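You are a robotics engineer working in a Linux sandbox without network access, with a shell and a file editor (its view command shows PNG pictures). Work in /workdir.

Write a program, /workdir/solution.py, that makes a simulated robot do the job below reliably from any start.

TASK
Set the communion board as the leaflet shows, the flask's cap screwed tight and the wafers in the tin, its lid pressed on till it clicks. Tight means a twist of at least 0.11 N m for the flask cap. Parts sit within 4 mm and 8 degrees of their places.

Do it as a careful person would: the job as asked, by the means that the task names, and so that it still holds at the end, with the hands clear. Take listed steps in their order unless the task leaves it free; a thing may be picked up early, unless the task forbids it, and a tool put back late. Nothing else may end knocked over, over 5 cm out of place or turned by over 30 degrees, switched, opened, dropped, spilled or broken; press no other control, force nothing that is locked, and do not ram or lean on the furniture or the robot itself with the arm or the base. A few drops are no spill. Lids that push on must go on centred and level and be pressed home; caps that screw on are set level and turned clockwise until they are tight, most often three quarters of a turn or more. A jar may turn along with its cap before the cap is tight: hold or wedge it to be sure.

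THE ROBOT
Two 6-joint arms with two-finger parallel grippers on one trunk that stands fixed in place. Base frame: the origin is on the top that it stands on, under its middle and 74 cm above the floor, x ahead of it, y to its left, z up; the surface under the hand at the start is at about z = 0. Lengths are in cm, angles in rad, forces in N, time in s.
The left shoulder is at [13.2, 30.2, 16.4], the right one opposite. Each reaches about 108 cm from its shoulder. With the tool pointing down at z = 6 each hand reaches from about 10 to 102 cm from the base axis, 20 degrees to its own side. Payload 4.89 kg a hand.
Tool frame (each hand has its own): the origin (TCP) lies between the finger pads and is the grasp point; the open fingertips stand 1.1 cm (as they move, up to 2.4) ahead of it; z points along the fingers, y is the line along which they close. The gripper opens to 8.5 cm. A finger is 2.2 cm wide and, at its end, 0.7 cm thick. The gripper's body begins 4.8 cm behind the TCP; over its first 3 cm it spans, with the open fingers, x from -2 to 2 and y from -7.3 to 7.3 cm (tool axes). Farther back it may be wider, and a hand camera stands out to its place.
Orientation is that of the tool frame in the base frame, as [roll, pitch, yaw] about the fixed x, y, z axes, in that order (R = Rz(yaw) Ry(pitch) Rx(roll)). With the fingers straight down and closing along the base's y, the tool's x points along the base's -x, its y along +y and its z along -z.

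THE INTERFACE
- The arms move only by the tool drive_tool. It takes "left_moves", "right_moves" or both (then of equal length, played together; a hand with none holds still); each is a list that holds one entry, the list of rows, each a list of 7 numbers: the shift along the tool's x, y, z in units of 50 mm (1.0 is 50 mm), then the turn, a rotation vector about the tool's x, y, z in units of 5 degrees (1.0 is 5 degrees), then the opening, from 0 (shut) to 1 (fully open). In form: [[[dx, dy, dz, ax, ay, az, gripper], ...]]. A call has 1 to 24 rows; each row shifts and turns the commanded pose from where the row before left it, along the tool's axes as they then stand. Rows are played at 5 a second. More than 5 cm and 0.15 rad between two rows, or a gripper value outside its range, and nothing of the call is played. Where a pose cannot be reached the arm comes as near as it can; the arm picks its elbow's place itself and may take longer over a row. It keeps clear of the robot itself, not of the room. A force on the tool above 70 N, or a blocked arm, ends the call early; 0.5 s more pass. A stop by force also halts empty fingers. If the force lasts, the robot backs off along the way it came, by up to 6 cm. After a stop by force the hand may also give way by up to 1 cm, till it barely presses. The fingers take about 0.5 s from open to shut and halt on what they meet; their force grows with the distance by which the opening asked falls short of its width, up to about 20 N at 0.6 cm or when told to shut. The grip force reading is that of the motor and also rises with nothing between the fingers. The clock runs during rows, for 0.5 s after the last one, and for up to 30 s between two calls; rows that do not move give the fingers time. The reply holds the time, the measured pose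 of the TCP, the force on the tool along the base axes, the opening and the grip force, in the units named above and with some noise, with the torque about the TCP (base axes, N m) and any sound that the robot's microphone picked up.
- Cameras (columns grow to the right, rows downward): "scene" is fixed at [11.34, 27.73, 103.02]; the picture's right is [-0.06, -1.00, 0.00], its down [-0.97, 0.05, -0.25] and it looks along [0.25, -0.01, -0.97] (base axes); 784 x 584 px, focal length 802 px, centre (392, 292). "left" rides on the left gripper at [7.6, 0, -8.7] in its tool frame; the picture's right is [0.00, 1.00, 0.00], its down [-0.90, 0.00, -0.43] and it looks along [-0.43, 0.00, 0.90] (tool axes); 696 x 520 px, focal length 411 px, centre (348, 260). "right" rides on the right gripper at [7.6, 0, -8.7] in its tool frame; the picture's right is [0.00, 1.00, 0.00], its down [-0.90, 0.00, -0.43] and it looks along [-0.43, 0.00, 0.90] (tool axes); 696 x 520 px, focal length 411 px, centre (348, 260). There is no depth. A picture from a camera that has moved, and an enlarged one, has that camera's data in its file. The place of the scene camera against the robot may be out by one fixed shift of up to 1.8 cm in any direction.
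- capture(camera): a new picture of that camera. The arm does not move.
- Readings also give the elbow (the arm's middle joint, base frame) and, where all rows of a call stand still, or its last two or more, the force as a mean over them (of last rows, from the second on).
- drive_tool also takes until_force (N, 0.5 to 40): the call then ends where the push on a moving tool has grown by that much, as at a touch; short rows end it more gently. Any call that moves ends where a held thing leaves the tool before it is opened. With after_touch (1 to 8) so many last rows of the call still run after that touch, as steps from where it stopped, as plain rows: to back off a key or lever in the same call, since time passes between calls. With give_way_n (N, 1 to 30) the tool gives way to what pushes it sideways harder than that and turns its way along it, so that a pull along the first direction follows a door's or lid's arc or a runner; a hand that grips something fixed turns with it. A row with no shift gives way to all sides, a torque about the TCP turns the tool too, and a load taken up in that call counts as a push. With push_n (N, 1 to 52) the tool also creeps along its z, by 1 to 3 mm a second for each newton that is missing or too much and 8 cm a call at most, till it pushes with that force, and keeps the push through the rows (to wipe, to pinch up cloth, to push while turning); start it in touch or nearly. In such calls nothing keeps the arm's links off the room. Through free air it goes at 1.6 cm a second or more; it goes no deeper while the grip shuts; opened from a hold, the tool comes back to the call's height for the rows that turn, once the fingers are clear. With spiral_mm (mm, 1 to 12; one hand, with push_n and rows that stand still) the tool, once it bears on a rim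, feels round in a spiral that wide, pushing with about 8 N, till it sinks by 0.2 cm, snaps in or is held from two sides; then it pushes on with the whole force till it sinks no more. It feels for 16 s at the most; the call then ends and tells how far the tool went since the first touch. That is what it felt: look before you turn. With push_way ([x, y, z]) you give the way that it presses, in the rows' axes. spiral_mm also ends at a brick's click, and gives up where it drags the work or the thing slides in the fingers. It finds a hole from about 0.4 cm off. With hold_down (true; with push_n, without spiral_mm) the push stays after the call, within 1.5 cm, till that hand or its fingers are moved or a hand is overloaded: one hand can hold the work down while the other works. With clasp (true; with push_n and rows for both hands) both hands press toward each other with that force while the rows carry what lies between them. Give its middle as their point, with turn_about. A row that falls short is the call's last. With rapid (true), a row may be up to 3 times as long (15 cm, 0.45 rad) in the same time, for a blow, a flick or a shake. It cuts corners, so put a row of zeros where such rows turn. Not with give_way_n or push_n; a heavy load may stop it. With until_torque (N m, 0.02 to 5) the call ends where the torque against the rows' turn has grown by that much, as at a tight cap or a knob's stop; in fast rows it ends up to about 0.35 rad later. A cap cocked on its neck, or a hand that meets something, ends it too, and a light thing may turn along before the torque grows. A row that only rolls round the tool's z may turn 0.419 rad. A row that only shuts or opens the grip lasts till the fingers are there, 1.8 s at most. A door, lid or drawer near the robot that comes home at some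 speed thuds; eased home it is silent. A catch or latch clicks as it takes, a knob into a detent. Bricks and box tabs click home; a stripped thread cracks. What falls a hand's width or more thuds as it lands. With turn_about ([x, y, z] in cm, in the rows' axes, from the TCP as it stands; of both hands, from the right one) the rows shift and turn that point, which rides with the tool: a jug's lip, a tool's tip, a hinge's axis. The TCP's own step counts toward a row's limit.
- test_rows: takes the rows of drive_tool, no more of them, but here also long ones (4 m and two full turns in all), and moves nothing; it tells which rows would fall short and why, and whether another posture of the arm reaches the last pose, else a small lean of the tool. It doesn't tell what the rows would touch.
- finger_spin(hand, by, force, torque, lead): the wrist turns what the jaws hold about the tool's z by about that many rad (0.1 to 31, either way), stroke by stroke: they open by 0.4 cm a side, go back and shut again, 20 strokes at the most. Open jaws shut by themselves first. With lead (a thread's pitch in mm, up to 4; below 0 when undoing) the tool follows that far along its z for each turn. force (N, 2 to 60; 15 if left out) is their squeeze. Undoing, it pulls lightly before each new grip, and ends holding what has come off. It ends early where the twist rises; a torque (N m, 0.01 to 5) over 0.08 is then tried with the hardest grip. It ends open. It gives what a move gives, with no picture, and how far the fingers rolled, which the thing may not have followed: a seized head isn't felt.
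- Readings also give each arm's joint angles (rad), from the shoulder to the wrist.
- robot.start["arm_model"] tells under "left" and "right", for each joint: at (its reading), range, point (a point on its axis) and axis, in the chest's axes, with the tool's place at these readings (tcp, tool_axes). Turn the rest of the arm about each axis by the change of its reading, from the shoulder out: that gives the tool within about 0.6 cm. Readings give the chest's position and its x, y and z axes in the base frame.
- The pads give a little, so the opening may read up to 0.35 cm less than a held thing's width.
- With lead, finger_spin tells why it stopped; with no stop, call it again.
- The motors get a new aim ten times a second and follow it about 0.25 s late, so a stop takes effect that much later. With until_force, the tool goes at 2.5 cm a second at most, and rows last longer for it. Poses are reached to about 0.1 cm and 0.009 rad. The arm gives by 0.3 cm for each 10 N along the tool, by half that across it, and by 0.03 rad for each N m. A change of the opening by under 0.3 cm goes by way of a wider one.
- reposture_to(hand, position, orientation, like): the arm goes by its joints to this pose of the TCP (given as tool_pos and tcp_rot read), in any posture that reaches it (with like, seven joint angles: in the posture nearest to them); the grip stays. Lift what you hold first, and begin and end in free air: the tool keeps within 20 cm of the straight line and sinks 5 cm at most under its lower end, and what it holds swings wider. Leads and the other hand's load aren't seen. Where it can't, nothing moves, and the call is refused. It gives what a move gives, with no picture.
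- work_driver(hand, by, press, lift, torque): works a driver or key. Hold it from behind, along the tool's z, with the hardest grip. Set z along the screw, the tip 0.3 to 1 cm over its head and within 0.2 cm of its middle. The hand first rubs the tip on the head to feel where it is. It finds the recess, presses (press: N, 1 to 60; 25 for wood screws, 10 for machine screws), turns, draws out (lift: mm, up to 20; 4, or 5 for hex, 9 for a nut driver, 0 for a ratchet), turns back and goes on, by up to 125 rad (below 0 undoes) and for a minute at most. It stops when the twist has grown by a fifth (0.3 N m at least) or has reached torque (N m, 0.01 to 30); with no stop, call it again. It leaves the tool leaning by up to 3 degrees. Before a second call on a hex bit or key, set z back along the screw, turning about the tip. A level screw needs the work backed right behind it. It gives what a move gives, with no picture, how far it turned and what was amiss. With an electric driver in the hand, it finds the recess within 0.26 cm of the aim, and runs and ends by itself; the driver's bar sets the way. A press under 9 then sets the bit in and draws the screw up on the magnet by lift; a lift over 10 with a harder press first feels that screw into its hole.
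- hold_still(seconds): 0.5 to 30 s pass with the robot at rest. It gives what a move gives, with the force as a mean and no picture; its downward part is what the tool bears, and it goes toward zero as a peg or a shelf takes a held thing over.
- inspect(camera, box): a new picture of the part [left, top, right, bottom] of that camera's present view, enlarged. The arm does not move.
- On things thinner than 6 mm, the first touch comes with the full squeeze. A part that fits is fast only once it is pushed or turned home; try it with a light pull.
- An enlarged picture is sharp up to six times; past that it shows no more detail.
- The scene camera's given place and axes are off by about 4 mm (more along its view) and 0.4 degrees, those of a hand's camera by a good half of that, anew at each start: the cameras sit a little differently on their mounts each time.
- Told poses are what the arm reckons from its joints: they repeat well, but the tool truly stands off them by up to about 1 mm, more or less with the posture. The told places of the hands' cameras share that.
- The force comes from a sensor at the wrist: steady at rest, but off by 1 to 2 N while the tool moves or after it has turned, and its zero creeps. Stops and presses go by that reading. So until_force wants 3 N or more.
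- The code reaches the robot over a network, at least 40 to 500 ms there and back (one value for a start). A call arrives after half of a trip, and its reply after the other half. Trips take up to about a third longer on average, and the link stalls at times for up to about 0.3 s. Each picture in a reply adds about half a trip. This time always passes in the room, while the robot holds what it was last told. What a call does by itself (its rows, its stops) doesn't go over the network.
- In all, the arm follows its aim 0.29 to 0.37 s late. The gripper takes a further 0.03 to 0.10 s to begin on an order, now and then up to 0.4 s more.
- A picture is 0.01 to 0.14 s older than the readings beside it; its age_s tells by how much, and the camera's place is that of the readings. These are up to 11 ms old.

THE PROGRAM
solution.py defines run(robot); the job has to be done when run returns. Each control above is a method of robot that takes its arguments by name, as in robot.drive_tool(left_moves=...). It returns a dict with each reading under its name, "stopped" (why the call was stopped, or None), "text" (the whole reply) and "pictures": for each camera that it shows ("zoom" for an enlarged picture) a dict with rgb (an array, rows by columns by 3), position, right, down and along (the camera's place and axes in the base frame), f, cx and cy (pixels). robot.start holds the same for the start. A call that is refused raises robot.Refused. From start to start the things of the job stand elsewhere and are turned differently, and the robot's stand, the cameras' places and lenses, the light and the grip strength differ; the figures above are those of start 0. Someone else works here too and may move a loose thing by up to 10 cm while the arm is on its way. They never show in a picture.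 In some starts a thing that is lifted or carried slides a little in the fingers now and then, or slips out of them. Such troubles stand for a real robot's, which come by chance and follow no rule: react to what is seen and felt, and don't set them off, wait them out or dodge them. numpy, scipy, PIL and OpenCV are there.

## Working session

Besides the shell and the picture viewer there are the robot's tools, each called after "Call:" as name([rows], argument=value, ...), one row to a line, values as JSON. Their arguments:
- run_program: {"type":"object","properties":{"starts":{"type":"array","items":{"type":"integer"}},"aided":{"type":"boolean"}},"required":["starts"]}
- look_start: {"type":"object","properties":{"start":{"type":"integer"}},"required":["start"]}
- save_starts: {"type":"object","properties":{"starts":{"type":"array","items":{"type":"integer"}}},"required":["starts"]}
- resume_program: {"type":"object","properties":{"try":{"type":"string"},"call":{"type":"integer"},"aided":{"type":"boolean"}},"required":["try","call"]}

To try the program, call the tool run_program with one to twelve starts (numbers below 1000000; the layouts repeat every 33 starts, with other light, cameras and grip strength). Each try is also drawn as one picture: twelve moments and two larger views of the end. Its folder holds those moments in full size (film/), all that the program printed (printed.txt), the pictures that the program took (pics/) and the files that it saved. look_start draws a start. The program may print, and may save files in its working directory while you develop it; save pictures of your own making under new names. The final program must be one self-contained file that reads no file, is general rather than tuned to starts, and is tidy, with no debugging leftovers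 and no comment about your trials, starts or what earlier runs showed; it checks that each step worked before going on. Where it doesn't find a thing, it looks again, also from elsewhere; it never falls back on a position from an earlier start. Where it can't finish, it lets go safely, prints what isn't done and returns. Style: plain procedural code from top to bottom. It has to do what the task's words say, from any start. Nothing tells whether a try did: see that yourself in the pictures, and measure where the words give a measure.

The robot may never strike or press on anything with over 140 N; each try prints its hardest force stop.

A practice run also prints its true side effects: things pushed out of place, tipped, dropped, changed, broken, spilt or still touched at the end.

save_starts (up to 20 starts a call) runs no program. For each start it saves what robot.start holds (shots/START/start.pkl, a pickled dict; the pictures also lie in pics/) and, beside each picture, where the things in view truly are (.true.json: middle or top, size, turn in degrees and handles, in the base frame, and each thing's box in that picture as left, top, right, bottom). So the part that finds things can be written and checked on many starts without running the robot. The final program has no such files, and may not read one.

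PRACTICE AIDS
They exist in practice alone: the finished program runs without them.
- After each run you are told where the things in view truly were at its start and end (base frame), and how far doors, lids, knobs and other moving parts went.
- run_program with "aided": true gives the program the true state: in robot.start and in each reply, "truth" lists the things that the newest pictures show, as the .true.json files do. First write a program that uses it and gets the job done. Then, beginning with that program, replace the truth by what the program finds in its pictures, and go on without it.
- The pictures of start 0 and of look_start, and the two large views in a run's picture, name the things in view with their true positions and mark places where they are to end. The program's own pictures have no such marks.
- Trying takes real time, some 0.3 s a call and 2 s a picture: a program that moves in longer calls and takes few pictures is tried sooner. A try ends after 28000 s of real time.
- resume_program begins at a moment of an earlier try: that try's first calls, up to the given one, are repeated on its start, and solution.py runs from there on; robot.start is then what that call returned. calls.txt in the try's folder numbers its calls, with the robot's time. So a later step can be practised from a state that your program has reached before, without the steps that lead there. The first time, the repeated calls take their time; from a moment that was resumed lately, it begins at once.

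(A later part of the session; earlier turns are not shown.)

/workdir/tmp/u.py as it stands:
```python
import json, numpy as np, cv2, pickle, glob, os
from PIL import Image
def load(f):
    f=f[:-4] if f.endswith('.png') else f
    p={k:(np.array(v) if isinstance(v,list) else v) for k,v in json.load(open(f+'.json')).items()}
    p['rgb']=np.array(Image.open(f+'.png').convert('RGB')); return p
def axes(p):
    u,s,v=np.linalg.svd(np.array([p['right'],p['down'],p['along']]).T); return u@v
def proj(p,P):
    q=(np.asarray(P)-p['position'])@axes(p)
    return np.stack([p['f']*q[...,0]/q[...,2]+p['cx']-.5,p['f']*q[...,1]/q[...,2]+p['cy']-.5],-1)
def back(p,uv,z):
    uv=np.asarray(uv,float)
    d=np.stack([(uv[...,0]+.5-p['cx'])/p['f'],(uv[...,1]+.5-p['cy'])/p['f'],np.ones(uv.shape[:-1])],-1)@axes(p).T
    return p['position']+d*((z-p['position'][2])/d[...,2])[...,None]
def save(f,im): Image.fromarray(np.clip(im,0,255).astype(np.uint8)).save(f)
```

```bash
cd /workdir && cat src/7_job.py; cat dev/trace.py
```

```text
# ---------------------------------------------------------------- picking up and setting down

def seat_goal(cell, step):
    """A part's place on the board.  Covers are put on with the hand upright."""
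    kind, _, _, rim = step
    pose = seated_part(cell, step, None)["pose"]
    return {"step": step, "poses": turns_of(kind, pose), "costs": 0.0, "rim": rim, "lift": rim - pose[2] + HOVER,
            "ledge": 0.0 if kind in COVERS else rim, "tilts": (-0.1, 0.1) if kind in COVERS else (-0.6, 1.1)}


def table_goal(cell, kind, near, tilt=0.0):
    """Free places on the table, not far off, where the right hand has room to take a part again by its top end."""
    spots = ground_grid(*WORK_AREA, 2.0, 0).reshape(-1, 3)
    balls = np.column_stack([spots + 2.5 * UP, np.full(len(spots), radius_of(kind))])[:, None]
    room = np.minimum(thing_gaps(cell["things"], balls).min(0), clutter_gap(cell, balls - [0, 0, 2.5, 0]) - 1)
    left, right, way = (np.linalg.norm(spots[:, :2] - point[:2], axis=1) for point in (*cell["base"].values(), near))
    costs = np.where((room > 1.5) & (left > 22) & (right > 35) & (right < 80), 0.06 * way + 0.6 * (5 - room), np.inf)
    poses, prices = [], []
    while len(poses) < 6 and np.isfinite(costs.min()):
        spot = spots[costs.argmin()]
        poses.append([resting(kind, *spot, yaw, tilt) for yaw in np.arange(0, 2 * np.pi, np.pi / 8)])
        prices += [costs.min()] * len(poses[-1])
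        costs[np.linalg.norm(spots - spot, axis=1) < 7] = np.inf
    if not poses:
        raise Setback("there is no free place on the table")
    poses = np.concatenate(poses)
    beyond = carried(poses, np.array([[0, 0, height_of(kind) + 7, 4]])) + [0, 0, 4, 0]
    room = np.minimum(thing_gaps(cell["things"], beyond).min(0), clutter_gap(cell, beyond))
    return {"step": None, "poses": poses, "costs": prices + 0.8 * (5 - room), "lift": 1.2, "ledge": 0.0,
            "tilts": (-0.8, 1.6)}


def close_on(cell, hand, kind, grasp, room):
    """Feel down round a part and grip it.  If that fails, the hand opens and goes back up."""
    width, trouble = GRIP[kind][0], f"the fingers met something on the way down to the {kind}"
    if not move(cell, hand, grasp, step=0.5, until_force=6):
        move_exactly(cell, hand, grasp)
        set_gap(cell, hand, GENTLE_GAP.get(kind, 0))
        if is_holding(cell, hand) and abs(finger_gap(cell, hand) - width) < 0.35:
            return
        set_gap(cell, hand, width + room)
        trouble = f"the fingers did not close on the {kind}"
    move(cell, hand, raised(grasp, 4.0))
    raise Setback(trouble)


def pick_up(cell, thing, plan):
    """Take a last look at a part, grip it and lift it.  A second try at the same spot will prefer another grip."""
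    hand, kind, hold = plan["hand"], thing["kind"], plan["hold"]
    lift = look_lift(kind, thing["pose"], plan["pick"])
    cell["gap"][hand] = GRIP[kind][0] + GRIP_ROOM
    go_to(cell, hand, raised(plan["pick"], lift), plan["park"])
    before = thing["pose"]
    check_surroundings(cell, look(cell, hand), thing)
    change = (thing["pose"] - before) * [1, 1, 1, len(turns_of(kind, before)) <= 2, 0]
    if np.linalg.norm(change[:2]) > 0.6:
        raise Setback(f"the {kind} has shifted")
    grasp = unwound(cell, hand, hand_for(part_at(plan["pick"], hold) + change, hold))[0]
    cell["shunned"][hand].append(grasp)
    if not robot_agrees(cell, hand, steps_to(hand_pose(cell, hand), grasp, 1.0)):
        raise Setback(f"the {hand} hand cannot get down to the {kind}")
    move(cell, hand, raised(grasp, lift - 1.5))
    cell["handled"] = True
    try:
        close_on(cell, hand, kind, grasp, GRIP_ROOM)
    except Setback:
        lose(cell, thing, upset=True)
        raise
    cell["things"] = others_than(cell, thing)
    short = (grasp - hand_pose(cell, hand))[:3] @ axes_of(grasp)
    cell["load"][hand] = {"kind": kind, "hold": hold + [short[0], 0, short[2], 0, 0]}
    check_hold(cell, hand, look(cell, hand), GRIPPED)
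    if move(cell, hand, raised(grasp, 1.0), step=0.5, rest=0):
        raise Setback(f"the {kind} could not be lifted")


def likeliest_hold(view, here, load, prices):
    """How well a held part can be made to match the picture, and its pose in the hand at that."""
    kind, contact, guesses = load["kind"], np.array([0, 0, -GRIP[load["kind"]][1], 0, 0]), []
    slides = 0.05 * np.array(list(product(range(-14, 15), range(-3, 4), range(-32, 4))))
    for swing in 0.06 * np.arange(-12, 13):
        costs = abs(slides) @ prices[:3] + abs(swing) * prices[3]
        shifts, costs = slides[costs < 0.18] @ axes_of(here * [1, 1, 1, 1, 0]).T, costs[costs < 0.18]
        if len(shifts):
            pivot = hand_for(load["hold"], contact) + [0, 0, 0, 0, swing]
            scores = likeness([view], kind, part_at(here, part_at(pivot, contact)), shifts)[0] - costs
            guesses.append((scores.max(), *pivot[:3] + shifts[scores.argmax()] @ axes_of(here), *pivot[3:]))
    score, *pivot = max(guesses)
    return score, part_at(np.array(pivot), contact)


def check_hold(cell, hand, view, prices):
    """Measure how the part sits in the fingers."""
    load, here = cell["load"][hand], hand_pose(cell, hand)
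    score, hold = likeliest_hold(view, here, load, prices)
    if score < 0.7 * max(load.setdefault("score", score), KIT[load["kind"]]["match"]):
        other_score, other = likeliest_hold(view, here, load, UPSET)
        score, hold = (other_score, other) if other_score > score + 0.05 else (score, hold)
    if score < 0.5 * KIT[load["kind"]]["match"]:
        raise Setback(f"the {load['kind']} does not sit properly in the fingers")
    load["hold"] = hold


def carry_to(cell, hand, goal):
    """Take the held part to above the best of its goal's poses that there is a way to.  Returns that pose's index."""
    kind, hold = cell["load"][hand]["kind"], cell["load"][hand]["hold"]
    poses, costs, gap, lift = landing_station(cell, hand, kind, landing_poses(kind, hold, goal), goal)
    for _ in range(4):
        if not (choice := choose(cell, hand, [(poses, costs, gap, lift)])):
            break
        above = raised(poses[choice[2][0]], goal["lift"])
        if route := find_route(cell, hand, above):
            travel(cell, hand, above, route)
            return choice[2][0]
        costs[abs(wrap(poses[:, 3] - above[3])) < 0.7] = np.inf
    raise Setback(f"there is no way to set the {kind} down")


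def line_up(cell, hand, goal):
    """Bring the held part just above its goal, by what the camera shows of both.  Returns the hand's landing pose."""
    load, index = cell["load"][hand], carry_to(cell, hand, goal)
    kind = load["kind"]
    for _ in range(6):
        view = look(cell, hand)
        check_hold(cell, hand, view, CARRIED)
        if goal["step"]:
            held = {"kind": kind, "pose": part_at(hand_pose(cell, hand), load["hold"])}
            pose, matches, _ = recognise(cell, view, cell["board"], [held])
            set_board(cell, pose) if matches else relocate_board(cell)
            goal = seat_goal(cell, goal["step"])
            if not matches:
                index = carry_to(cell, hand, goal)
                continue
        landing = unwound(cell, hand, landing_poses(kind, load["hold"], goal)[index])[0]
        error = raised(landing, goal["lift"]) - hand_pose(cell, hand)
        if np.linalg.norm(error[:3]) < 0.3 and abs(error[4]) < 0.05:
            move_exactly(cell, hand, raised(landing, goal["lift"] - 0.6))
            return landing
        move_exactly(cell, hand, raised(landing, goal["lift"]))
    raise Setback(f"the {kind} could not be lined up")


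def lower(cell, hand, goal):
    """Ease the held part down into its place.  If it bears on the rim instead, see how it sits and feel it in."""
    load = cell["load"][hand]
    enough = 0.25 if load["kind"] in COVERS else 1.0
    for tried in range(4):
        landing = line_up(cell, hand, goal)
        touched = move(cell, hand, raised(landing, -0.2), step=0.15, until_force=4)
        if tried and touched and depth_in(cell, hand, goal) < enough and is_holding(cell, hand):
            down = -UP @ hand_frame(cell, hand)[1] @ TOOL_TO_HAND
            play(cell, hand, rest=8, push_n=5, spiral_mm=3, push_way=down.tolist())
        if not is_holding(cell, hand):
            raise Setback(f"the {load['kind']} slipped out of the fingers")
        if not touched or not goal["step"] or depth_in(cell, hand, goal) > enough:
            return
        rise = np.clip(depth_in(cell, hand, goal), -1, 1) * UP
        load["hold"] = load["hold"] + [*rise @ hand_frame(cell, hand)[1], 0, 0]
        move_exactly(cell, hand, raised(landing, goal["lift"] + 0.5))
        check_hold(cell, hand, look(cell, hand), BUMPED)
    raise Setback(f"the {load['kind']} did not go into place")


def depth_in(cell, hand, goal):
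    """How far the held part's foot has gone down past the rim."""
    return goal["rim"] - part_at(hand_pose(cell, hand), cell["load"][hand]["hold"])[2]


def draw_back(cell, hand, thing):
    """Raise the fingers till they are clear of a part's top."""
    here = hand_pose(cell, hand)
    goal = raised(here, max(look_lift(thing["kind"], thing["pose"], here), 0))
    if move(cell, hand, goal, step=1.5, rest=2):
        move(cell, hand, goal, step=1.5, rest=2)


def let_go(cell, hand):
    """Open the fingers and draw them up.  Returns the part as a loose thing."""
    load = cell["load"].pop(hand)
    thing = {"kind": load["kind"], "pose": part_at(hand_pose(cell, hand), load["hold"])}
    cell["things"].append(thing)
    set_gap(cell, hand, GRIP[thing["kind"]][0] + RELEASE_ROOM)
    draw_back(cell, hand, thing)
    return thing


def set_aside(cell, hand, goal):
    lower(cell, hand, goal)
    thing = let_go(cell, hand)
    thing["pose"][[2, 4]] = goal["poses"][0, [2, 4]]
    thing["set aside at"] = goal["poses"][0, 4]
    if thing["kind"] == "flat cross" and thing["pose"][4] == 0:
        thing.update(kind="cross", pose=thing["pose"] + [0, 0, 0, np.pi / 2, 0])


# ---------------------------------------------------------------- the cap and the lid

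def roll_room(cell, hand):
    """How far the upright hand can turn from here, clockwise and the other way."""
    here, gap, room = hand_pose(cell, hand), GRIP["cap"][0] + RELEASE_ROOM, []
    for way in (-1, 1):
        poses = here + np.outer(np.arange(0.1, 6, 0.1), [0, 0, 0, way, 0])
        things = [thing for thing in cell["things"] if thing["kind"] not in ("flask", "cap")]
        clear = thing_gaps(things, moving_balls(cell, hand, poses, gap)).min(0) > 0.5
        clear &= self_clearance(cell, hand, poses, gap, hand_pose(cell, OTHER[hand])) > SELF_MARGIN
        room.append(max(0.1 * np.cumprod(clear).sum() - 0.15, 0))
    return room


def roll_rows(angle, step):
    """Rows that turn the hand clockwise about its own axis."""
    count = int(abs(angle) / step) + 1
    return [[0, 0, 0, 0, 0, np.degrees(angle / count) / 5]] * count


def run_down(cell, hand, cap, least):
    """Turn the cap clockwise, stroke by stroke, till it sinks no more.  A light push keeps the flask still."""
    width, seat, turned = GRIP["cap"][0], seat_pose(cell, cap["step"]), 0.0
    while turned < least + 2.5:
        set_gap(cell, hand, width + RELEASE_ROOM)
        play(cell, hand, roll_rows(-roll_room(cell, hand)[1], 0.4))
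        grip = hand_for(cap["pose"], hold_for("cap", 0.0, []))
        grip[3] = hand_pose(cell, hand)[3]
        close_on(cell, hand, "cap", grip, RELEASE_ROOM)
        stroke = roll_room(cell, hand)[0] / (2 * np.pi)
        play(cell, hand, rest=3, push_n=7)
        height = hand_pose(cell, hand)[2]
        play(cell, hand, roll_rows(2 * np.pi * stroke, 0.25), push_n=7)
        sank = height - hand_pose(cell, hand)[2]
        turned += max(stroke, 0.1)
        cap["pose"][2] = max(cap["pose"][2] - THREAD_PITCH * stroke, seat[2])
        if turned > least and sank < 0.5 * THREAD_PITCH * stroke:
            break
    set_gap(cell, hand, width + RELEASE_ROOM)
    draw_back(cell, hand, cap)


def touch_top(cell, hand, cover, gap):
    """Set the fingertips on the middle of a cover."""
    pose = raised(cover["pose"], height_of(cover["kind"]) + tip_ahead(gap))
    pose[3], cell["gap"][hand] = hand_pose(cell, hand)[3], gap
    move(cell, hand, raised(pose, 1.2), step=0.5)
    move_exactly(cell, hand, raised(pose, 0.8))
    if not move(cell, hand, raised(pose, -0.5), step=0.12, until_force=4):
        raise Setback(f"the {cover['kind']} is not under the fingers")


def tighten(cell, hand, cap):
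    """Wedge the flask down in its recess by pressing on the cap, and turn.  Returns whether the cap bore the twist."""
    clockwise, back = roll_room(cell, hand)
    play(cell, hand, roll_rows(-np.clip(1.2 - clockwise, 0, back), 0.4))
    touch_top(cell, hand, cap, 1.0)
    play(cell, hand, rest=6, push_n=45)
    stopped = play(cell, hand, roll_rows(min(0.95, clockwise + back), 0.04), push_n=45, until_torque=TIGHT)
    play(cell, hand, [[0, 0, -0.1, 0, 0, 0]] * 5)
    draw_back(cell, hand, cap)
    return "torque" in (stopped or "")


def screw_tight(cell, hand, cap):
    for least in (2.5, 0.5, 0.5):
        run_down(cell, hand, cap, least)
        if tighten(cell, hand, cap):
            return
    raise Setback("the cap does not come tight")


def press_home(cell, hand, lid):
    """Press the lid with the fingertips and listen for its click."""
    for force in (25, 45):
        touch_top(cell, hand, lid, 2.5)
        play(cell, hand, rest=6, push_n=force)
        play(cell, hand, [[0, 0, -0.1, 0, 0, 0]] * 5)
        draw_back(cell, hand, lid)
        if "snap" in cell["heard"] or "click" in cell["heard"]:
            return
    raise Setback("the lid did not click")


def fasten(cell, cover):
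    """Screw or press a cover that has been set on, with the hand upright over it."""
    kind, hand = cover["kind"], cover["set by"]
    poses = hand_for(turns_of(kind, cover["pose"]), hold_for(kind, 0.0, []))
    lift, cell["gap"][hand] = look_lift(kind, cover["pose"], poses), GRIP[kind][0] + RELEASE_ROOM
    if np.linalg.norm(hand_pose(cell, hand)[:3] - raised(poses[0], lift)[:3]) > 1:
        go_to_best(cell, hand, poses, lift=lift)
        if not is_seated(cell, look(cell, hand), cover):
            raise Setback(f"the {kind} does not sit in its place")
    (screw_tight if kind == "cap" else press_home)(cell, hand, cover)
    cover["fast"] = True


# ---------------------------------------------------------------- the job

def plan_aside(cell, thing, tilt=0.0, limit=np.inf):
    """A trip to a free place on the table, unless the part has just been set down like that."""
    if thing.get("set aside at") == tilt:
        return None
    return plan_trip(cell, thing, table_goal(cell, thing["kind"], thing["pose"], tilt), limit)


def plan_step(cell, step):
    """The next trip toward a step: straight to the board, else by way of the table, else to make room."""
    kind, best, limit = step[0], None, np.inf
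    parts = loose_parts(cell, kind)
    for thing in parts:
        if plan := plan_trip(cell, thing, seat_goal(cell, step), limit):
            best, limit = (thing, plan), plan["cost"]
    for thing in parts:
        if limit > DETOUR + 1 and (plan := plan_aside(cell, thing, limit=limit - DETOUR)):
            best, limit = (thing, plan), plan["cost"] + DETOUR
    if best:
        return best
    for thing in parts:
        if abs(thing["pose"][4]) > 0.5 and (plan := plan_aside(cell, thing, LYING[thing["kind"]])):
            return thing, plan
    places = np.array([parts[0]["pose"][:2], seat_pose(cell, step)[:2], cell["base"]["left"][:2]])
    neighbours = [(np.linalg.norm(places - thing["pose"][:2], axis=1).min() - 1.5 * height_of(thing["kind"]), thing)
                  for thing in loose_parts(cell)]
    for apart, thing in sorted(neighbours, key=lambda entry: entry[0]):
        if apart < 9 and (plan := plan_aside(cell, thing)):
            return thing, plan
    raise Setback(f"no hand can get at the {kind}")


def make_trip(cell, step):
    """Carry one part: the step's own to its place, where it is then seen to sit, or any out of the way."""
    chart_clutter(cell)
    thing, plan = plan_step(cell, step)
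    hand = plan["hand"]
    if hand not in cell["mount"]:
        calibrate(cell, hand)
        return
    pick_up(cell, thing, plan)
    if not plan["goal"]["step"]:
        set_aside(cell, hand, plan["goal"])
        return
    cell["heard"] = ""
    lower(cell, hand, seat_goal(cell, step))
    thing = let_go(cell, hand)
    thing.update(seated_part(cell, step, hand))
    if not is_seated(cell, look(cell, hand), thing):
        raise Setback(f"the {step[0]} did not show in place")


def do_step(cell, step):
    if "last place" in cell:
        with suppress(Setback):
            search(cell, missing_kinds(cell))
    while not part_of(cell, step):
        make_trip(cell, step) if loose_parts(cell, step[0]) else search(cell, [step[0]])
    if not part_of(cell, step)["fast"]:
        cell["handled"] = True
        fasten(cell, part_of(cell, step))
    cell["handled"] = False


def recover(cell):
    """After a setback, stand whatever is still held on the table, and find out what has been dropped or upset."""
    for hand, load in list(cell["load"].items()):
        for _ in range(3):
            if hand in cell["load"] and is_holding(cell, hand):
                with suppress(Setback):
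                    set_aside(cell, hand, table_goal(cell, load["kind"], hand_pose(cell, hand)))
        if hand in cell["load"]:
            if is_holding(cell, hand):
                move(cell, hand, hand_pose(cell, hand) * [1, 1, 0, 1, 1], step=0.3, until_force=4)
            lose(cell, let_go(cell, hand), upset=True)
    if cell.pop("handled", False):
        check_board(cell)


def attempt(cell, action, *arguments):
    """Carry an action out, or tidy up after its setback.  Returns whether it worked."""
    try:
        action(cell, *arguments)
        return True
    except Setback as setback:
        print(f"Setback: {setback}.")
        with suppress(Setback):
            recover(cell)
        return False


def withdraw(cell):
    hand = cell["worker"]
    for _, place in parking_places(cell, hand):
        with suppress(Setback):
            return travel(cell, hand, place)


def run(robot):
    start = robot.start
    cell = {"robot": robot, "reading": start, "heard": "", "worker": "right", "load": {}, "mount": {}, "greens": {},
            "things": [], "views": [], "seen": set(), "fallen": set(), "doubted": set(),
            "gap": dict.fromkeys(SIDE, WIDE_OPEN), "shunned": {hand: [] for hand in SIDE},
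            "base": {hand: np.add(start["arm_model"][hand]["point"][0], start["chest position"]) for hand in SIDE},
            "clutter": np.full(ground_grid(*WORK_AREA, 1.0, 0).shape[:2], CLUTTER_TOP)}
    cell["first heading"] = heading_of(cell, "left")
    if not any(attempt(cell, survey) for _ in range(3)):
        print("Nothing is done: the board was not found.")
        return
    if missing_kinds(cell):
        attempt(cell, search, missing_kinds(cell))
    if bars_left_arm(cell):
        attempt(cell, calibrate, "left")
    tries_left = {step[1]: TRIES for step in STEPS}
    for _ in range(3):
        while steps := [step for step in open_steps(cell) if tries_left[step[1]]]:
            if not attempt(cell, do_step, steps[0]):
                tries_left[steps[0][1]] -= 1
        undone = open_steps(cell)
        if attempt(cell, check_board) and open_steps(cell) == undone:
            break
    withdraw(cell)
    undone = ", ".join(step[0] for step in open_steps(cell))
    print(f"Not done: {undone}." if undone else "The board is set.")


# ================= development tracing (not part of the final file)
import pickle as _pk, time as _tm, traceback as _tb
np.set_printoptions(precision=2,suppress=True,linewidth=220)
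_L=[]; _P=[]; _S={}
def _log(*a):
    c=_S.get('cell'); _L.append('[%d %.0f] '%(_S.get('n',0),c['reading']['time_s'] if c else 0)+' '.join(str(x) for x in a))
def _state(cell):
    return _pk.loads(_pk.dumps({k:({a:b for a,b in v.items() if a not in('pictures','text')} if k=='reading' else v.astype(np.int8) if k=='clutter' else v) for k,v in cell.items() if k not in('robot','views','leeway','greens')}))
class _R:
    def __init__(s,r): s.r=r; s.start=r.start; s.Refused=r.Refused
    def __getattr__(s,name):
        def f(**kw):
            _S['n']=_S.get('n',0)+1
            r=getattr(s.r,name)(**kw)
            if name=='capture':
                p={k:v for k,v in r['pictures'][kw['camera']].items() if k!='rgb'}
                _P.append(dict(pic=p,cam=kw['camera'],call=_S['n'],cell=_state(_S['cell']),truth=r.get('truth'),by=[x.name for x in _tb.extract_stack() if x.name!='g'][-3]))
            elif name=='test_rows':
                if 'fall short' in r['text']: _log('  test_rows:',r['text'][:200])
            else:
                h='left' if 'left_moves' in kw else 'right'
                ex={k:v for k,v in kw.items() if 'moves' not in k}
                if ex or r['stopped'] or r.get('heard') or 'out of reach' in r['text']:
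                    _log('   ',h[0],ex,r[h+'_tool_pos'],'F',r[h+'_ft_force'],'Tz',r[h+'_torque'][2],'g',r[h+'_finger_gap'],(r['stopped'] or '').replace('the force on the tool changed by as much as was asked','touch').split('): ')[-1].split('; the comm')[0][:70],r.get('heard') or '',[v[:150] for k,v in r.items() if 'out of reach' in k or 'spiral' in k] or '')
            return r
        return f
def _wrap(name,after=None,before=None):
    f=globals()[name]
    def g(*a,**k):
        b=before(*a,**k) if before else None; t=_tm.process_time()
        r=f(*a,**k); _S['dt']=_tm.process_time()-t; _S['b']=b
        if after: after(r,*a,**k)
        return r
    globals()[name]=g
def _th(t): return '%s%s'%(t['kind'],t['pose'])
_wrap('attempt',before=lambda c,a,*x:(_S.update(cell=c),_log('==',a.__name__,*x)))
_wrap('recover',before=lambda c:_log('!! SETBACK',__import__('sys').exc_info()[1]))
_wrap('take_stock',lambda r,c,*a:_log('stock %.1fs'%_S['dt'],len(c['views']),'views',*[_th(t) for t in c['things'][_S['b']:]],'missing',missing_kinds(c)),lambda c,*a:len(c['things']))
_wrap('candidates',lambda r,v,k,g,t=0,**kw:_log('   cand',k,'%.2f'%t,*['%.2f/%.1f(%.0f,%.0f)'%(s,w,*p[:2]) for s,w,p in r[:6 if k=='cup' else 3]]))
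_wrap('calibrate',lambda r,c,h:_log('calib',h,c['mount'][h][:3],np.degrees(c['mount'][h][3:]),c['board']['pose']))
_wrap('plan_step',lambda r,c,s:_log('plan %.1fs'%_S['dt'],_th(r[0]),r[1]['hand'],'cost %.1f'%r[1]['cost'],'pick',r[1]['pick'],'park %.2f'%r[1]['park'][3],'' if r[1]['goal']['step'] else 'ASIDE'))
_wrap('find_route',lambda r,c,h,g:_log('  route',h,g,None if r is None else len(r),'%.1fs'%_S['dt']) if r is None or _S['dt']>2 else None)
def _rec(r,c,v,t,extra=(),reach=1):
    s,w=likeness([v],t['kind'],r[0],others=[*others_than(c,t),*extra])
    _log('  see',t['kind'],(r[0]-t['pose'])[:4],'%.2f/%.1f'%(s[0],w[0]),'' if r[1] else 'NO')
_wrap('recognise',_rec)
_wrap('check_hold',lambda r,c,h,v,p:_log('  hold',{GRIPPED:'G',CARRIED:'C',BUMPED:'B'}[p],c['load'][h]['kind'],c['load'][h]['hold']-_S['b'],'%.2f'%likeness([v],c['load'][h]['kind'],part_at(hand_pose(c,h),c['load'][h]['hold']))[0][0],'gap',finger_gap(c,h)),lambda c,h,v,p:c['load'][h]['hold'].copy())
_wrap('line_up',lambda r,c,h,g:_log('  landing',r))
_wrap('tighten',lambda r,*a:_log('twist',r))
_F=[]
_wrap('find_route',lambda r,c,h,g:_F.append((_S['n'],_state(c),h,g)) if r is None else None)
_run=run
def run(robot):
    try: _run(_R(robot))
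    finally:
        open('log.txt','w').write('\n'.join(_L)+'\n'); _pk.dump(_P,open('data.pkl','wb')); _pk.dump(_F,open('fails.pkl','wb'))
```

```bash
cd /workdir && cat tmp/ds.py tmp/mock.py tmp/ed.py; ls runs/029_start22 | head -30; grep -v "cand\|  see\|hold\|landing\|^\[[0-9 ]*\]     " runs/029_start22/log.txt | cut -c1-260 | head -60
```

```text
import sys,time; sys.path.insert(0,'tmp')
import u as U, glob, pickle, json
import numpy as np
np.set_printoptions(precision=3,suppress=True,linewidth=200)
for f in sorted(glob.glob('src/[1-9]_*.py')): exec(compile(open(f).read(),f,'exec'))
NAME={'communion cup':'cup','juice flask':'flask','wafer pack':'wafers','footed plate':'plate','brass cross':'cross','flask cap':'cap','tin lid':'lid','bread tin':'tin','communion board':'board'}
def mkcell(s):
    st=pickle.load(open(f'shots/{s%33}/start.pkl','rb'))
    return dict(robot=None,reading=st,heard='',gap={h:8.5 for h in SIDE},base={h:np.add(st['arm_model'][h]['point'][0],st['chest position']) for h in SIDE},greens={},mount={})
def truth(T):
    return [dict(kind=NAME[t['name']],pose=np.array([*t['centre'][:2],0,np.radians(t['yaw']),0])) for t in T if t['name'] in NAME]
def dataset(s):
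    D,T=pickle.load(open(f'runs/013_start{s}/data.pkl','rb')); cell=mkcell(s)
    fs=[f for f in sorted(glob.glob(f'runs/013_start{s}/pics/*.png')) if '000_' not in f]; V=[]
    for d,f in zip(D,fs):
        d['rgb']=U.load(f)['rgb']; cell['reading']=d['reading']
        v=view_of(cell,d['cam'],d); v.update(tag=d['tag'],rgb=d['rgb'],file=f); V.append(v)
    return cell,V,truth(T)
def draw(v,things,k=2,mask=True,occl=False):
    im=v['rgb'].astype(float); im=(im/255)**.7*255
    if mask: im[v['range']<900]=im[v['range']<900]*.6+[60,0,60]
    im=cv2.resize(im.astype(np.uint8),None,fx=k,fy=k,interpolation=cv2.INTER_CUBIC)
    for t in things:
        p,n=outline(v,t['kind'],t['pose'],[o for o in things if o is not t] if occl else ())
        for q in project(v,placed(t['pose'],p)):
            if abs(q).max()<2000: cv2.circle(im,tuple(int(round(a)) for a in (q+.5)*k-.5),1,(0,255,255),-1)
    return im
def crop(v,t,things=None,k=4,size=400,**kw):
    c=(project(v,middle_of(t['kind'],t['pose']))+.5)*k
    return cv2.getRectSubPix(draw(v,things or [t],k,**kw),(size,size),tuple(np.round(c)+.5))
def sheet(ims,cols,f='tmp/a.png'):
    h=max(i.shape[0] for i in ims); w=max(i.shape[1] for i in ims)
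    W=np.zeros((h*-(-len(ims)//cols),w*cols,3),np.uint8)
    for i,m in enumerate(ims): W[h*(i//cols):,w*(i%cols):][:m.shape[0],:m.shape[1]]=m
    U.save(f,W)
def calibrated(s):
    cell,V,T=dataset(s); M=pickle.load(open('tmp/mounts.pkl','rb'))
    V=[remounted(v,M[s,v['camera']][5:]) if (s,v['camera']) in M else v for v in V]
    return cell,V,T
def runviews(d,sel=None):
    P=pickle.load(open(f'{d}/data.pkl','rb'))
    fs=sorted([f for f in glob.glob(f'{d}/pics/*.png') if '/000_' not in f],key=lambda f:int(f.split('/')[-1].split('_')[0])); V=[]; greens={}
    assert len(fs)==len(P),(len(fs),len(P))
    for i,(p,f) in enumerate(zip(P,fs)):
        if sel and not sel(p) and i>2: continue
        cell=dict(p['cell'],greens=greens,views=[]); pic=dict(p['pic'],rgb=U.load(f)['rgb'])
        v=view_of(cell,p['cam'],pic); v.update(rgb=pic['rgb'],file=f,cell=cell,call=p['call'],by=p['by'],truth=p['truth'])
        if not sel or sel(p): V.append(v)
    return V
# planner-only mock: perfect arm, no vision
exec(open('tmp/ds.py').read())
import copy
class Ref(Exception): pass
class Mock:
    Refused=Ref
    def __init__(s,cell): s.c=cell; s.r=dict(cell['reading']); s.minself=9; s.low=9
    def test_rows(s,**k): return {'text':''}
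    def drive_tool(s,**k):
        h='left' if 'left_moves' in k else 'right'; r=dict(s.r); p=np.array(r[h+'_tool_pos'],float); R=Rotation.from_euler('xyz',r[h+'_tcp_rot']).as_matrix()
        for row in k[h+'_moves'][0]:
            if np.linalg.norm(row[:3])>1.001 or (np.linalg.norm(row[3:6])>1.72 and np.abs(row[:5]).max()>0): raise Ref('long row')
            p=p+R@np.array(row[:3])*5; R=R@Rotation.from_rotvec(np.array(row[3:6])*5,degrees=True).as_matrix(); r['time_s']+=.2
        A=R@TOOL_TO_HAND; pose=np.array([*p,np.arctan2(-A[0,1],A[1,1]),np.arctan2(-A[2,0],A[2,2])]); a=posture(s.c,h,pose[None])
        r[h+'_tool_pos']=p; r[h+'_tcp_rot']=Rotation.from_matrix(R).as_euler('xyz'); r[h+'_joint angles']=[-SIDE[h]*a['heading'][0],0,0,0,0,0,SIDE[h]*a['roll'][0]]
        r[h+'_finger_gap']=max(row[6]*8.5,s.width if row[6]==0 or abs(row[6]*8.5-3.1)<1e-6 else 0); r['stopped']=None; r['text']=''; r['time_s']+=.7; s.r=r; return r
_close=close_on
def close_on(cell,hand,kind,*a): cell['robot'].width=GRIP[kind][0]; _close(cell,hand,kind,*a)
def look(cell,hand): return None
def check_surroundings(*a): pass
def check_hold(*a): pass
def recognise(cell,view,thing,extra=()): return thing['pose'],True,True
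def calibrate(cell,hand):
    for roll,z in ((2.1,16),(0,14),(-2.1,16)): look_with(cell,hand,cell['board']['pose'],z,roll)
    cell['mount'][hand]=np.zeros(6)
def screw_tight(cell,hand,cap): cap['pose'][2]=7.4; LOG.append('roll%.1f'%sum(roll_room(cell,hand)))
def press_home(*a): pass
def search(cell,kinds): cell.pop('last place',None); raise Setback('search')
_ps=plan_step
def plan_step(cell,step):
    t,p=_ps(cell,step); LOG.append('%s:%s%.0f%s%s'%(t['kind'][:3],p['hand'][0],p['cost'],'' if p['goal']['step'] else 'A','' if p['hand']=='left' or p['park'][3]>2.8 else '@%.1f'%p['park'][3])); return t,p
def print(*a): LOG.append('!'+' '.join(map(str,a)))
import builtins; say=builtins.print
def state(d):
    P=pickle.load(open(d+'/data.pkl','rb')); c=next((p for p in P if p['by']=='pick_up'),P[-1])['cell']; c['mount'].pop('left',0)
    c['reading']=P[0]['cell']['reading']; c.update(views=[],seen={t['kind'] for t in c['things']},doubted=set(),shunned={h:[] for h in SIDE},worker='right'); c['first heading']=heading_of(c,'left'); c['clutter']=c['clutter'].astype(int)
    return c
def sim(c,steps=STEPS):
    global LOG; LOG=[]; c['robot']=Mock(c); chart_clutter(c); tries={s[1]:4 for s in STEPS}; bars_left_arm(c) and attempt(c,calibrate,'left')
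    while st:=[s for s in open_steps(c) if tries[s[1]] and s in steps]:
        if not attempt(c,do_step,st[0]): tries[st[0][1]]-=1
    return [s[0] for s in open_steps(c) if s in steps]
def latest(): 
    D={}
    for d in sorted(glob.glob('runs/*_start*')):
        if int(d[5:8])>=16 and glob.glob(d+'/log.txt') and 'hold G' in open(d+'/log.txt').read(): D[int(d.split('start')[1])%33]=d
    return dict(sorted(D.items()))
if __name__=='__main__':
    for s,d in latest().items():
        if sys.argv[1:] and str(s) not in sys.argv[1:]: continue
        c=state(d); t=time.time(); u=sim(c); attempt(c,check_board); withdraw(c); say(s,u,'%.0fs'%(time.time()-t),*LOG)
import re,glob
def _find(s):
    r=[f for f in glob.glob('src/[1-9]_*.py')+['dev/trace.py'] if s in open(f).read()]
    assert len(r)==1,(s,r); assert open(r[0]).read().count(s)==1,(s,'many'); return r[0]
def rep(a,b):
    f=_find(a); t=open(f).read(); open(f,'w').write(t.replace(a,b))
def fn(name,new):
    f=_find('\ndef %s('%name); t=open(f).read(); i=t.index('\ndef %s('%name)+1
    m=re.search(r'\n\n\n',t[i:]); j=i+m.start() if m else len(t.rstrip('\n'))
    new=new.strip('\n'); open(f,'w').write(t[:i]+new+t[j:] if new else t[:i-3]+t[j:])
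calls.txt
data.pkl
fails.pkl
film
film.png
log.txt
pics
printed.txt
solution.py
[0 0] == survey
[36 60] calib right [ 0.15 -0.1  -0.29] [-0.13 -0.02  0.15] [31.55 15.08 -0.    4.74  0.  ]
[36 60] stock 13.3s 10 views cap[16.95 18.18 -0.    0.02  0.  ] plate[40.87 36.68  0.    0.03 -0.  ] lid[30.2  33.44  0.   -0.01  0.  ] cup[37.04 -0.93  0.   -0.01 -0.  ] wafers[36.85 48.38 -0.    0.01 -0.  ] cup[44.87  7.36  0.    0.04  0.  ] flask[44.52 22.0
[36 60] == do_step ('flask', (-9.2, 3.0), 0.8, 2.4)
[36 60] plan 0.3s flask[44.52 22.07  0.    0.04 -0.  ] left cost 3.9 pick [44.52 22.07  4.71  6.06  0.  ] park 0.00 
[50 106] calib left [ 0.1  -0.05 -0.63] [0.39 0.01 0.01] [31.55 15.15 -0.01  4.74 -0.  ]
[50 106] plan 0.1s flask[44.52 22.07  0.    0.04 -0.  ] left cost 1.3 pick [44.52 22.07  4.71  3.97  0.  ] park 0.00 
[82 158] == do_step ('cap', (-9.2, 3.0), 7.4, 8.6)
[82 158] plan 0.1s cap[16.95 18.18 -0.    0.02  0.  ] left cost 1.3 pick [16.95 18.18  2.69  0.54  0.  ] park 0.00 
[159 306] twist True
[159 306] == do_step ('tin', (8.8, 3.0), 0.8, 2.4)
[159 306] plan 0.4s tin[17.45 29.36  0.    0.01  0.  ] left cost 5.0 pick [17.7  29.12  3.59  2.36 -0.26] park 0.00 
[196 367] == do_step ('wafers', (8.8, 3.0), 1.25, 3.8)
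[196 367] plan 0.2s wafers[36.85 48.38 -0.    0.01 -0.  ] left cost 2.6 pick [36.85 48.38  4.57  6.03  0.  ] park 0.00 
[199 373] !! SETBACK the wafers is not where it was
[199 373] == do_step ('wafers', (8.8, 3.0), 1.25, 3.8)
[203 379] stock 0.3s 2 views missing ['wafers']
[207 387] stock 1.9s 3 views missing ['wafers']
[211 401] stock 3.2s 4 views missing ['wafers']
[216 412]   test_rows: right hand would fall short: row 20 (row 20: the arm would meet the other arm; short by 0.8 cm and 0.017 rad; no clear posture reaches the last pose from here; it does with the tool turned by [-0.087,
[217 412]   test_rows: right hand would fall short: row 21 (row 21: the arm would meet the other arm; short by 0.5 cm and 0.017 rad; no clear posture reaches the last pose from here; it does with the tool turned by [-0.087,
[218 412]   test_rows: right hand would fall short: row 20, 21 (row 20: the arm would meet the other arm; short by 0.5 cm and 0.017 rad; no clear posture reaches the last pose from here; it does with the tool turned by [-0.
[218 412]   route right [28.  26.  31.   1.9  0. ] None 0.1s
[222 420] stock 4.8s 5 views missing ['wafers']
[222 420]   route right [34.  42.  28.   2.6 -0.2] None 0.0s
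[222 420]   route right [16.   18.   31.    1.57  0.  ] None 0.0s
[228 433] stock 5.1s 6 views missing ['wafers']
[231 442] stock 5.5s 7 views missing ['wafers']
[238 462] stock 5.2s 8 views missing ['wafers']
[241 471] stock 6.2s 9 views missing ['wafers']
[245 485] stock 4.8s 10 views missing ['wafers']
[248 493] stock 5.4s 11 views missing ['wafers']
[248 493]   route left [30.  58.  32.  -1.6  0. ] None 0.2s
[256 517] stock 7.4s 12 views missing ['wafers']
[260 537] stock 6.8s 13 views missing ['wafers']
[264 553] stock 7.3s 14 views missing ['wafers']
[267 564] stock 8.4s 15 views missing ['wafers']
[270 576] stock 8.2s 16 views missing ['wafers']
[273 588] stock 11.1s 17 views missing ['wafers']
[277 603] stock 10.2s 18 views missing ['wafers']
[280 618] stock 10.5s 18 views missing ['wafers']
[283 634] stock 9.7s 18 views wafers[36.86 48.39 -0.    0.04 -0.  ] missing []
[283 634] plan 0.3s wafers[36.86 48.39 -0.    0.04 -0.  ] left cost 4.5 pick [36.86 48.39  4.57  0.56  0.  ] park 0.00 
[311 691] == do_step ('lid', (8.8, 3.0), 3.3, 3.8)
[311 691] plan 0.4s lid[30.2  33.44  0.   -0.01  0.  ] left cost 6.1 pick [30.46 32.96  2.84  5.22  0.  ] park 0.00 
[344 741] == do_step ('plate', (1.6, 3.0), 0.8, 2.4)
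[344 741] plan 0.2s plate[40.87 36.68  0.    0.03 -0.  ] left cost 1.8 pick [40.87 36.68  3.72  5.53  0.  ] park 0.00 
[366 774] == do_step ('cross', (-4.2, 3.0), 0.8, 2.4)
[366 774] plan 7.3s cup[45.01 13.07  0.    0.02  0.  ] left cost 1.7 pick [45.01 13.07  4.6   5.26  0.  ] park 0.00 ASIDE
[388 812] !! SETBACK no hand can get at the cross
[391 822] == do_step ('cross', (-4.2, 3.0), 0.8, 2.4)
[391 822] !! SETBACK no hand can get at the cross
[391 822] == do_step ('cross', (-4.2, 3.0), 0.8, 2.4)
[391 822] !! SETBACK no hand can get at the cross
[391 822] == do_step ('cross', (-4.2, 3.0), 0.8, 2.4)
[391 822] !! SETBACK no hand can get at the cross
[391 822] == do_step ('cross', (-4.2, 3.0), 0.8, 2.4)
[391 822] !! SETBACK no hand can get at the cross
[391 822] == do_step ('cross', (-4.2, 3.0), 0.8, 2.4)
[391 822] !! SETBACK no hand can get at the cross
```

```bash
cd /workdir && grep -v "  see\|hold\|landing\|^\[[0-9 ]*\]     " runs/029_start23/log.txt | cut -c1-330 | head -70
```

```text
[0 0] == survey
[34 56] calib right [-0.    0.1   0.15] [-0.06 -0.21  0.02] [30.22 15.04 -0.02  4.77 -0.  ]
[34 56]    cand flask 0.00
[34 56]    cand cap 0.00 0.82/6.4(43,33) 0.65/0.6(0,73) 0.65/0.6(0,64)
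[34 56]    cand tin 0.00 0.78/6.6(29,34) 0.55/3.3(35,52) 0.30/1.6(54,7)
[34 56]    cand wafers 0.00 0.77/6.9(47,13)
[34 56]    cand lid 0.00 0.78/3.2(23,47) 0.14/6.3(42,32) 0.14/0.5(-1,64)
[34 56]    cand plate 0.00 0.76/3.3(35,52) 0.46/6.7(29,33) 0.29/1.6(55,6)
[34 56]    cand cross 0.00 0.65/8.3(42,19)
[34 56]    cand cup 0.00 0.67/6.4(44,6) 0.66/3.7(43,-1) 0.63/8.6(42,24) 0.49/3.8(7,20) 0.37/6.8(29,33) 0.31/1.6(54,7)
[34 56] stock 13.0s 10 views cap[42.67 32.64 -0.    0.01 -0.  ] lid[23.01 47.35 -0.    0.02 -0.  ] tin[29.08 33.67  0.    0.01  0.  ] wafers[47.06 12.58 -0.   -0.07 -0.  ] plate[35.38 51.69  0.    0.01  0.  ] cup[43.51  5.82  0.    0.01  0.  ] cup[42.79 -0.53  0.   -0.02 -0.  ] cross[41.58 18.85 -0.    2.43 -0.  ] cup[41.68 24.4
[34 56] == search ['flask']
[38 80]    cand flask 0.00
[38 80] stock 0.7s 11 views missing ['flask']
[41 84]    cand flask 0.00
[41 84] stock 0.9s 12 views missing ['flask']
[41 84]   route right [34.  42.  28.   2.6 -0.2] None 0.0s
[41 84]   route right [16.   18.   31.    1.57  0.  ] None 0.0s
[47 91]    cand flask 0.00
[47 91] stock 1.1s 13 views missing ['flask']
[50 96]    cand flask 0.00
[50 96] stock 1.3s 14 views missing ['flask']
[54 107]   route left [36. 52. 32.  0.  0.] None 0.3s
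[57 111]    cand flask 0.00
[57 111] stock 1.5s 15 views missing ['flask']
[61 120]    cand flask 0.00
[61 120] stock 1.3s 16 views missing ['flask']
[64 124]    cand flask 0.00
[64 124] stock 1.4s 17 views missing ['flask']
[64 124]   route left [30.  58.  32.  -1.6  0. ] None 0.2s
[72 143]    cand flask 0.00
[72 143] stock 1.5s 18 views missing ['flask']
[76 156]    cand flask 0.00
[76 156] stock 1.7s 18 views missing ['flask']
[80 167]    cand flask 0.00
[80 167] stock 1.6s 18 views missing ['flask']
[83 172]    cand flask 0.00
[83 172] stock 1.4s 18 views missing ['flask']
[86 176]    cand flask 0.00
[86 176] stock 2.4s 18 views missing ['flask']
[89 182]    cand flask 0.00
[89 182] stock 1.8s 18 views missing ['flask']
[92 187]    cand flask 0.00
[92 187] stock 1.7s 18 views missing ['flask']
[95 193]    cand flask 0.00
[95 193] stock 1.4s 18 views missing ['flask']
[98 200]    cand flask 0.00
[98 200] stock 1.4s 18 views missing ['flask']
[98 200] !! SETBACK not found: flask
[98 200] == do_step ('flask', (-9.2, 3.0), 0.8, 2.4)
[101 204]    cand flask 0.00
[101 204] stock 1.4s 18 views missing ['flask']
[104 209]    cand flask 0.00
[104 209] stock 1.4s 18 views missing ['flask']
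[104 209]   route right [34.  42.  28.   2.6 -0.2] None 0.0s
[104 209]   route right [16.   18.   31.    1.57  0.  ] None 0.0s
[110 216]    cand flask 0.00
[110 216] stock 1.9s 18 views missing ['flask']
[113 221]    cand flask 0.00
[113 221] stock 1.7s 18 views missing ['flask']
[117 230]   route left [36. 52. 32.  0.  0.] None 0.2s
[120 234]    cand flask 0.00
[120 234] stock 1.7s 18 views missing ['flask']
[124 243]    cand flask 0.00
[124 243] stock 1.4s 18 views missing ['flask']
[127 247]    cand flask 0.00
[127 247] stock 1.7s 18 views missing ['flask']
[127 247]   route left [30.  58.  32.  -1.6  0. ] None 0.2s
[135 267]    cand flask 0.00
[135 267] stock 1.4s 18 views missing ['flask']
```

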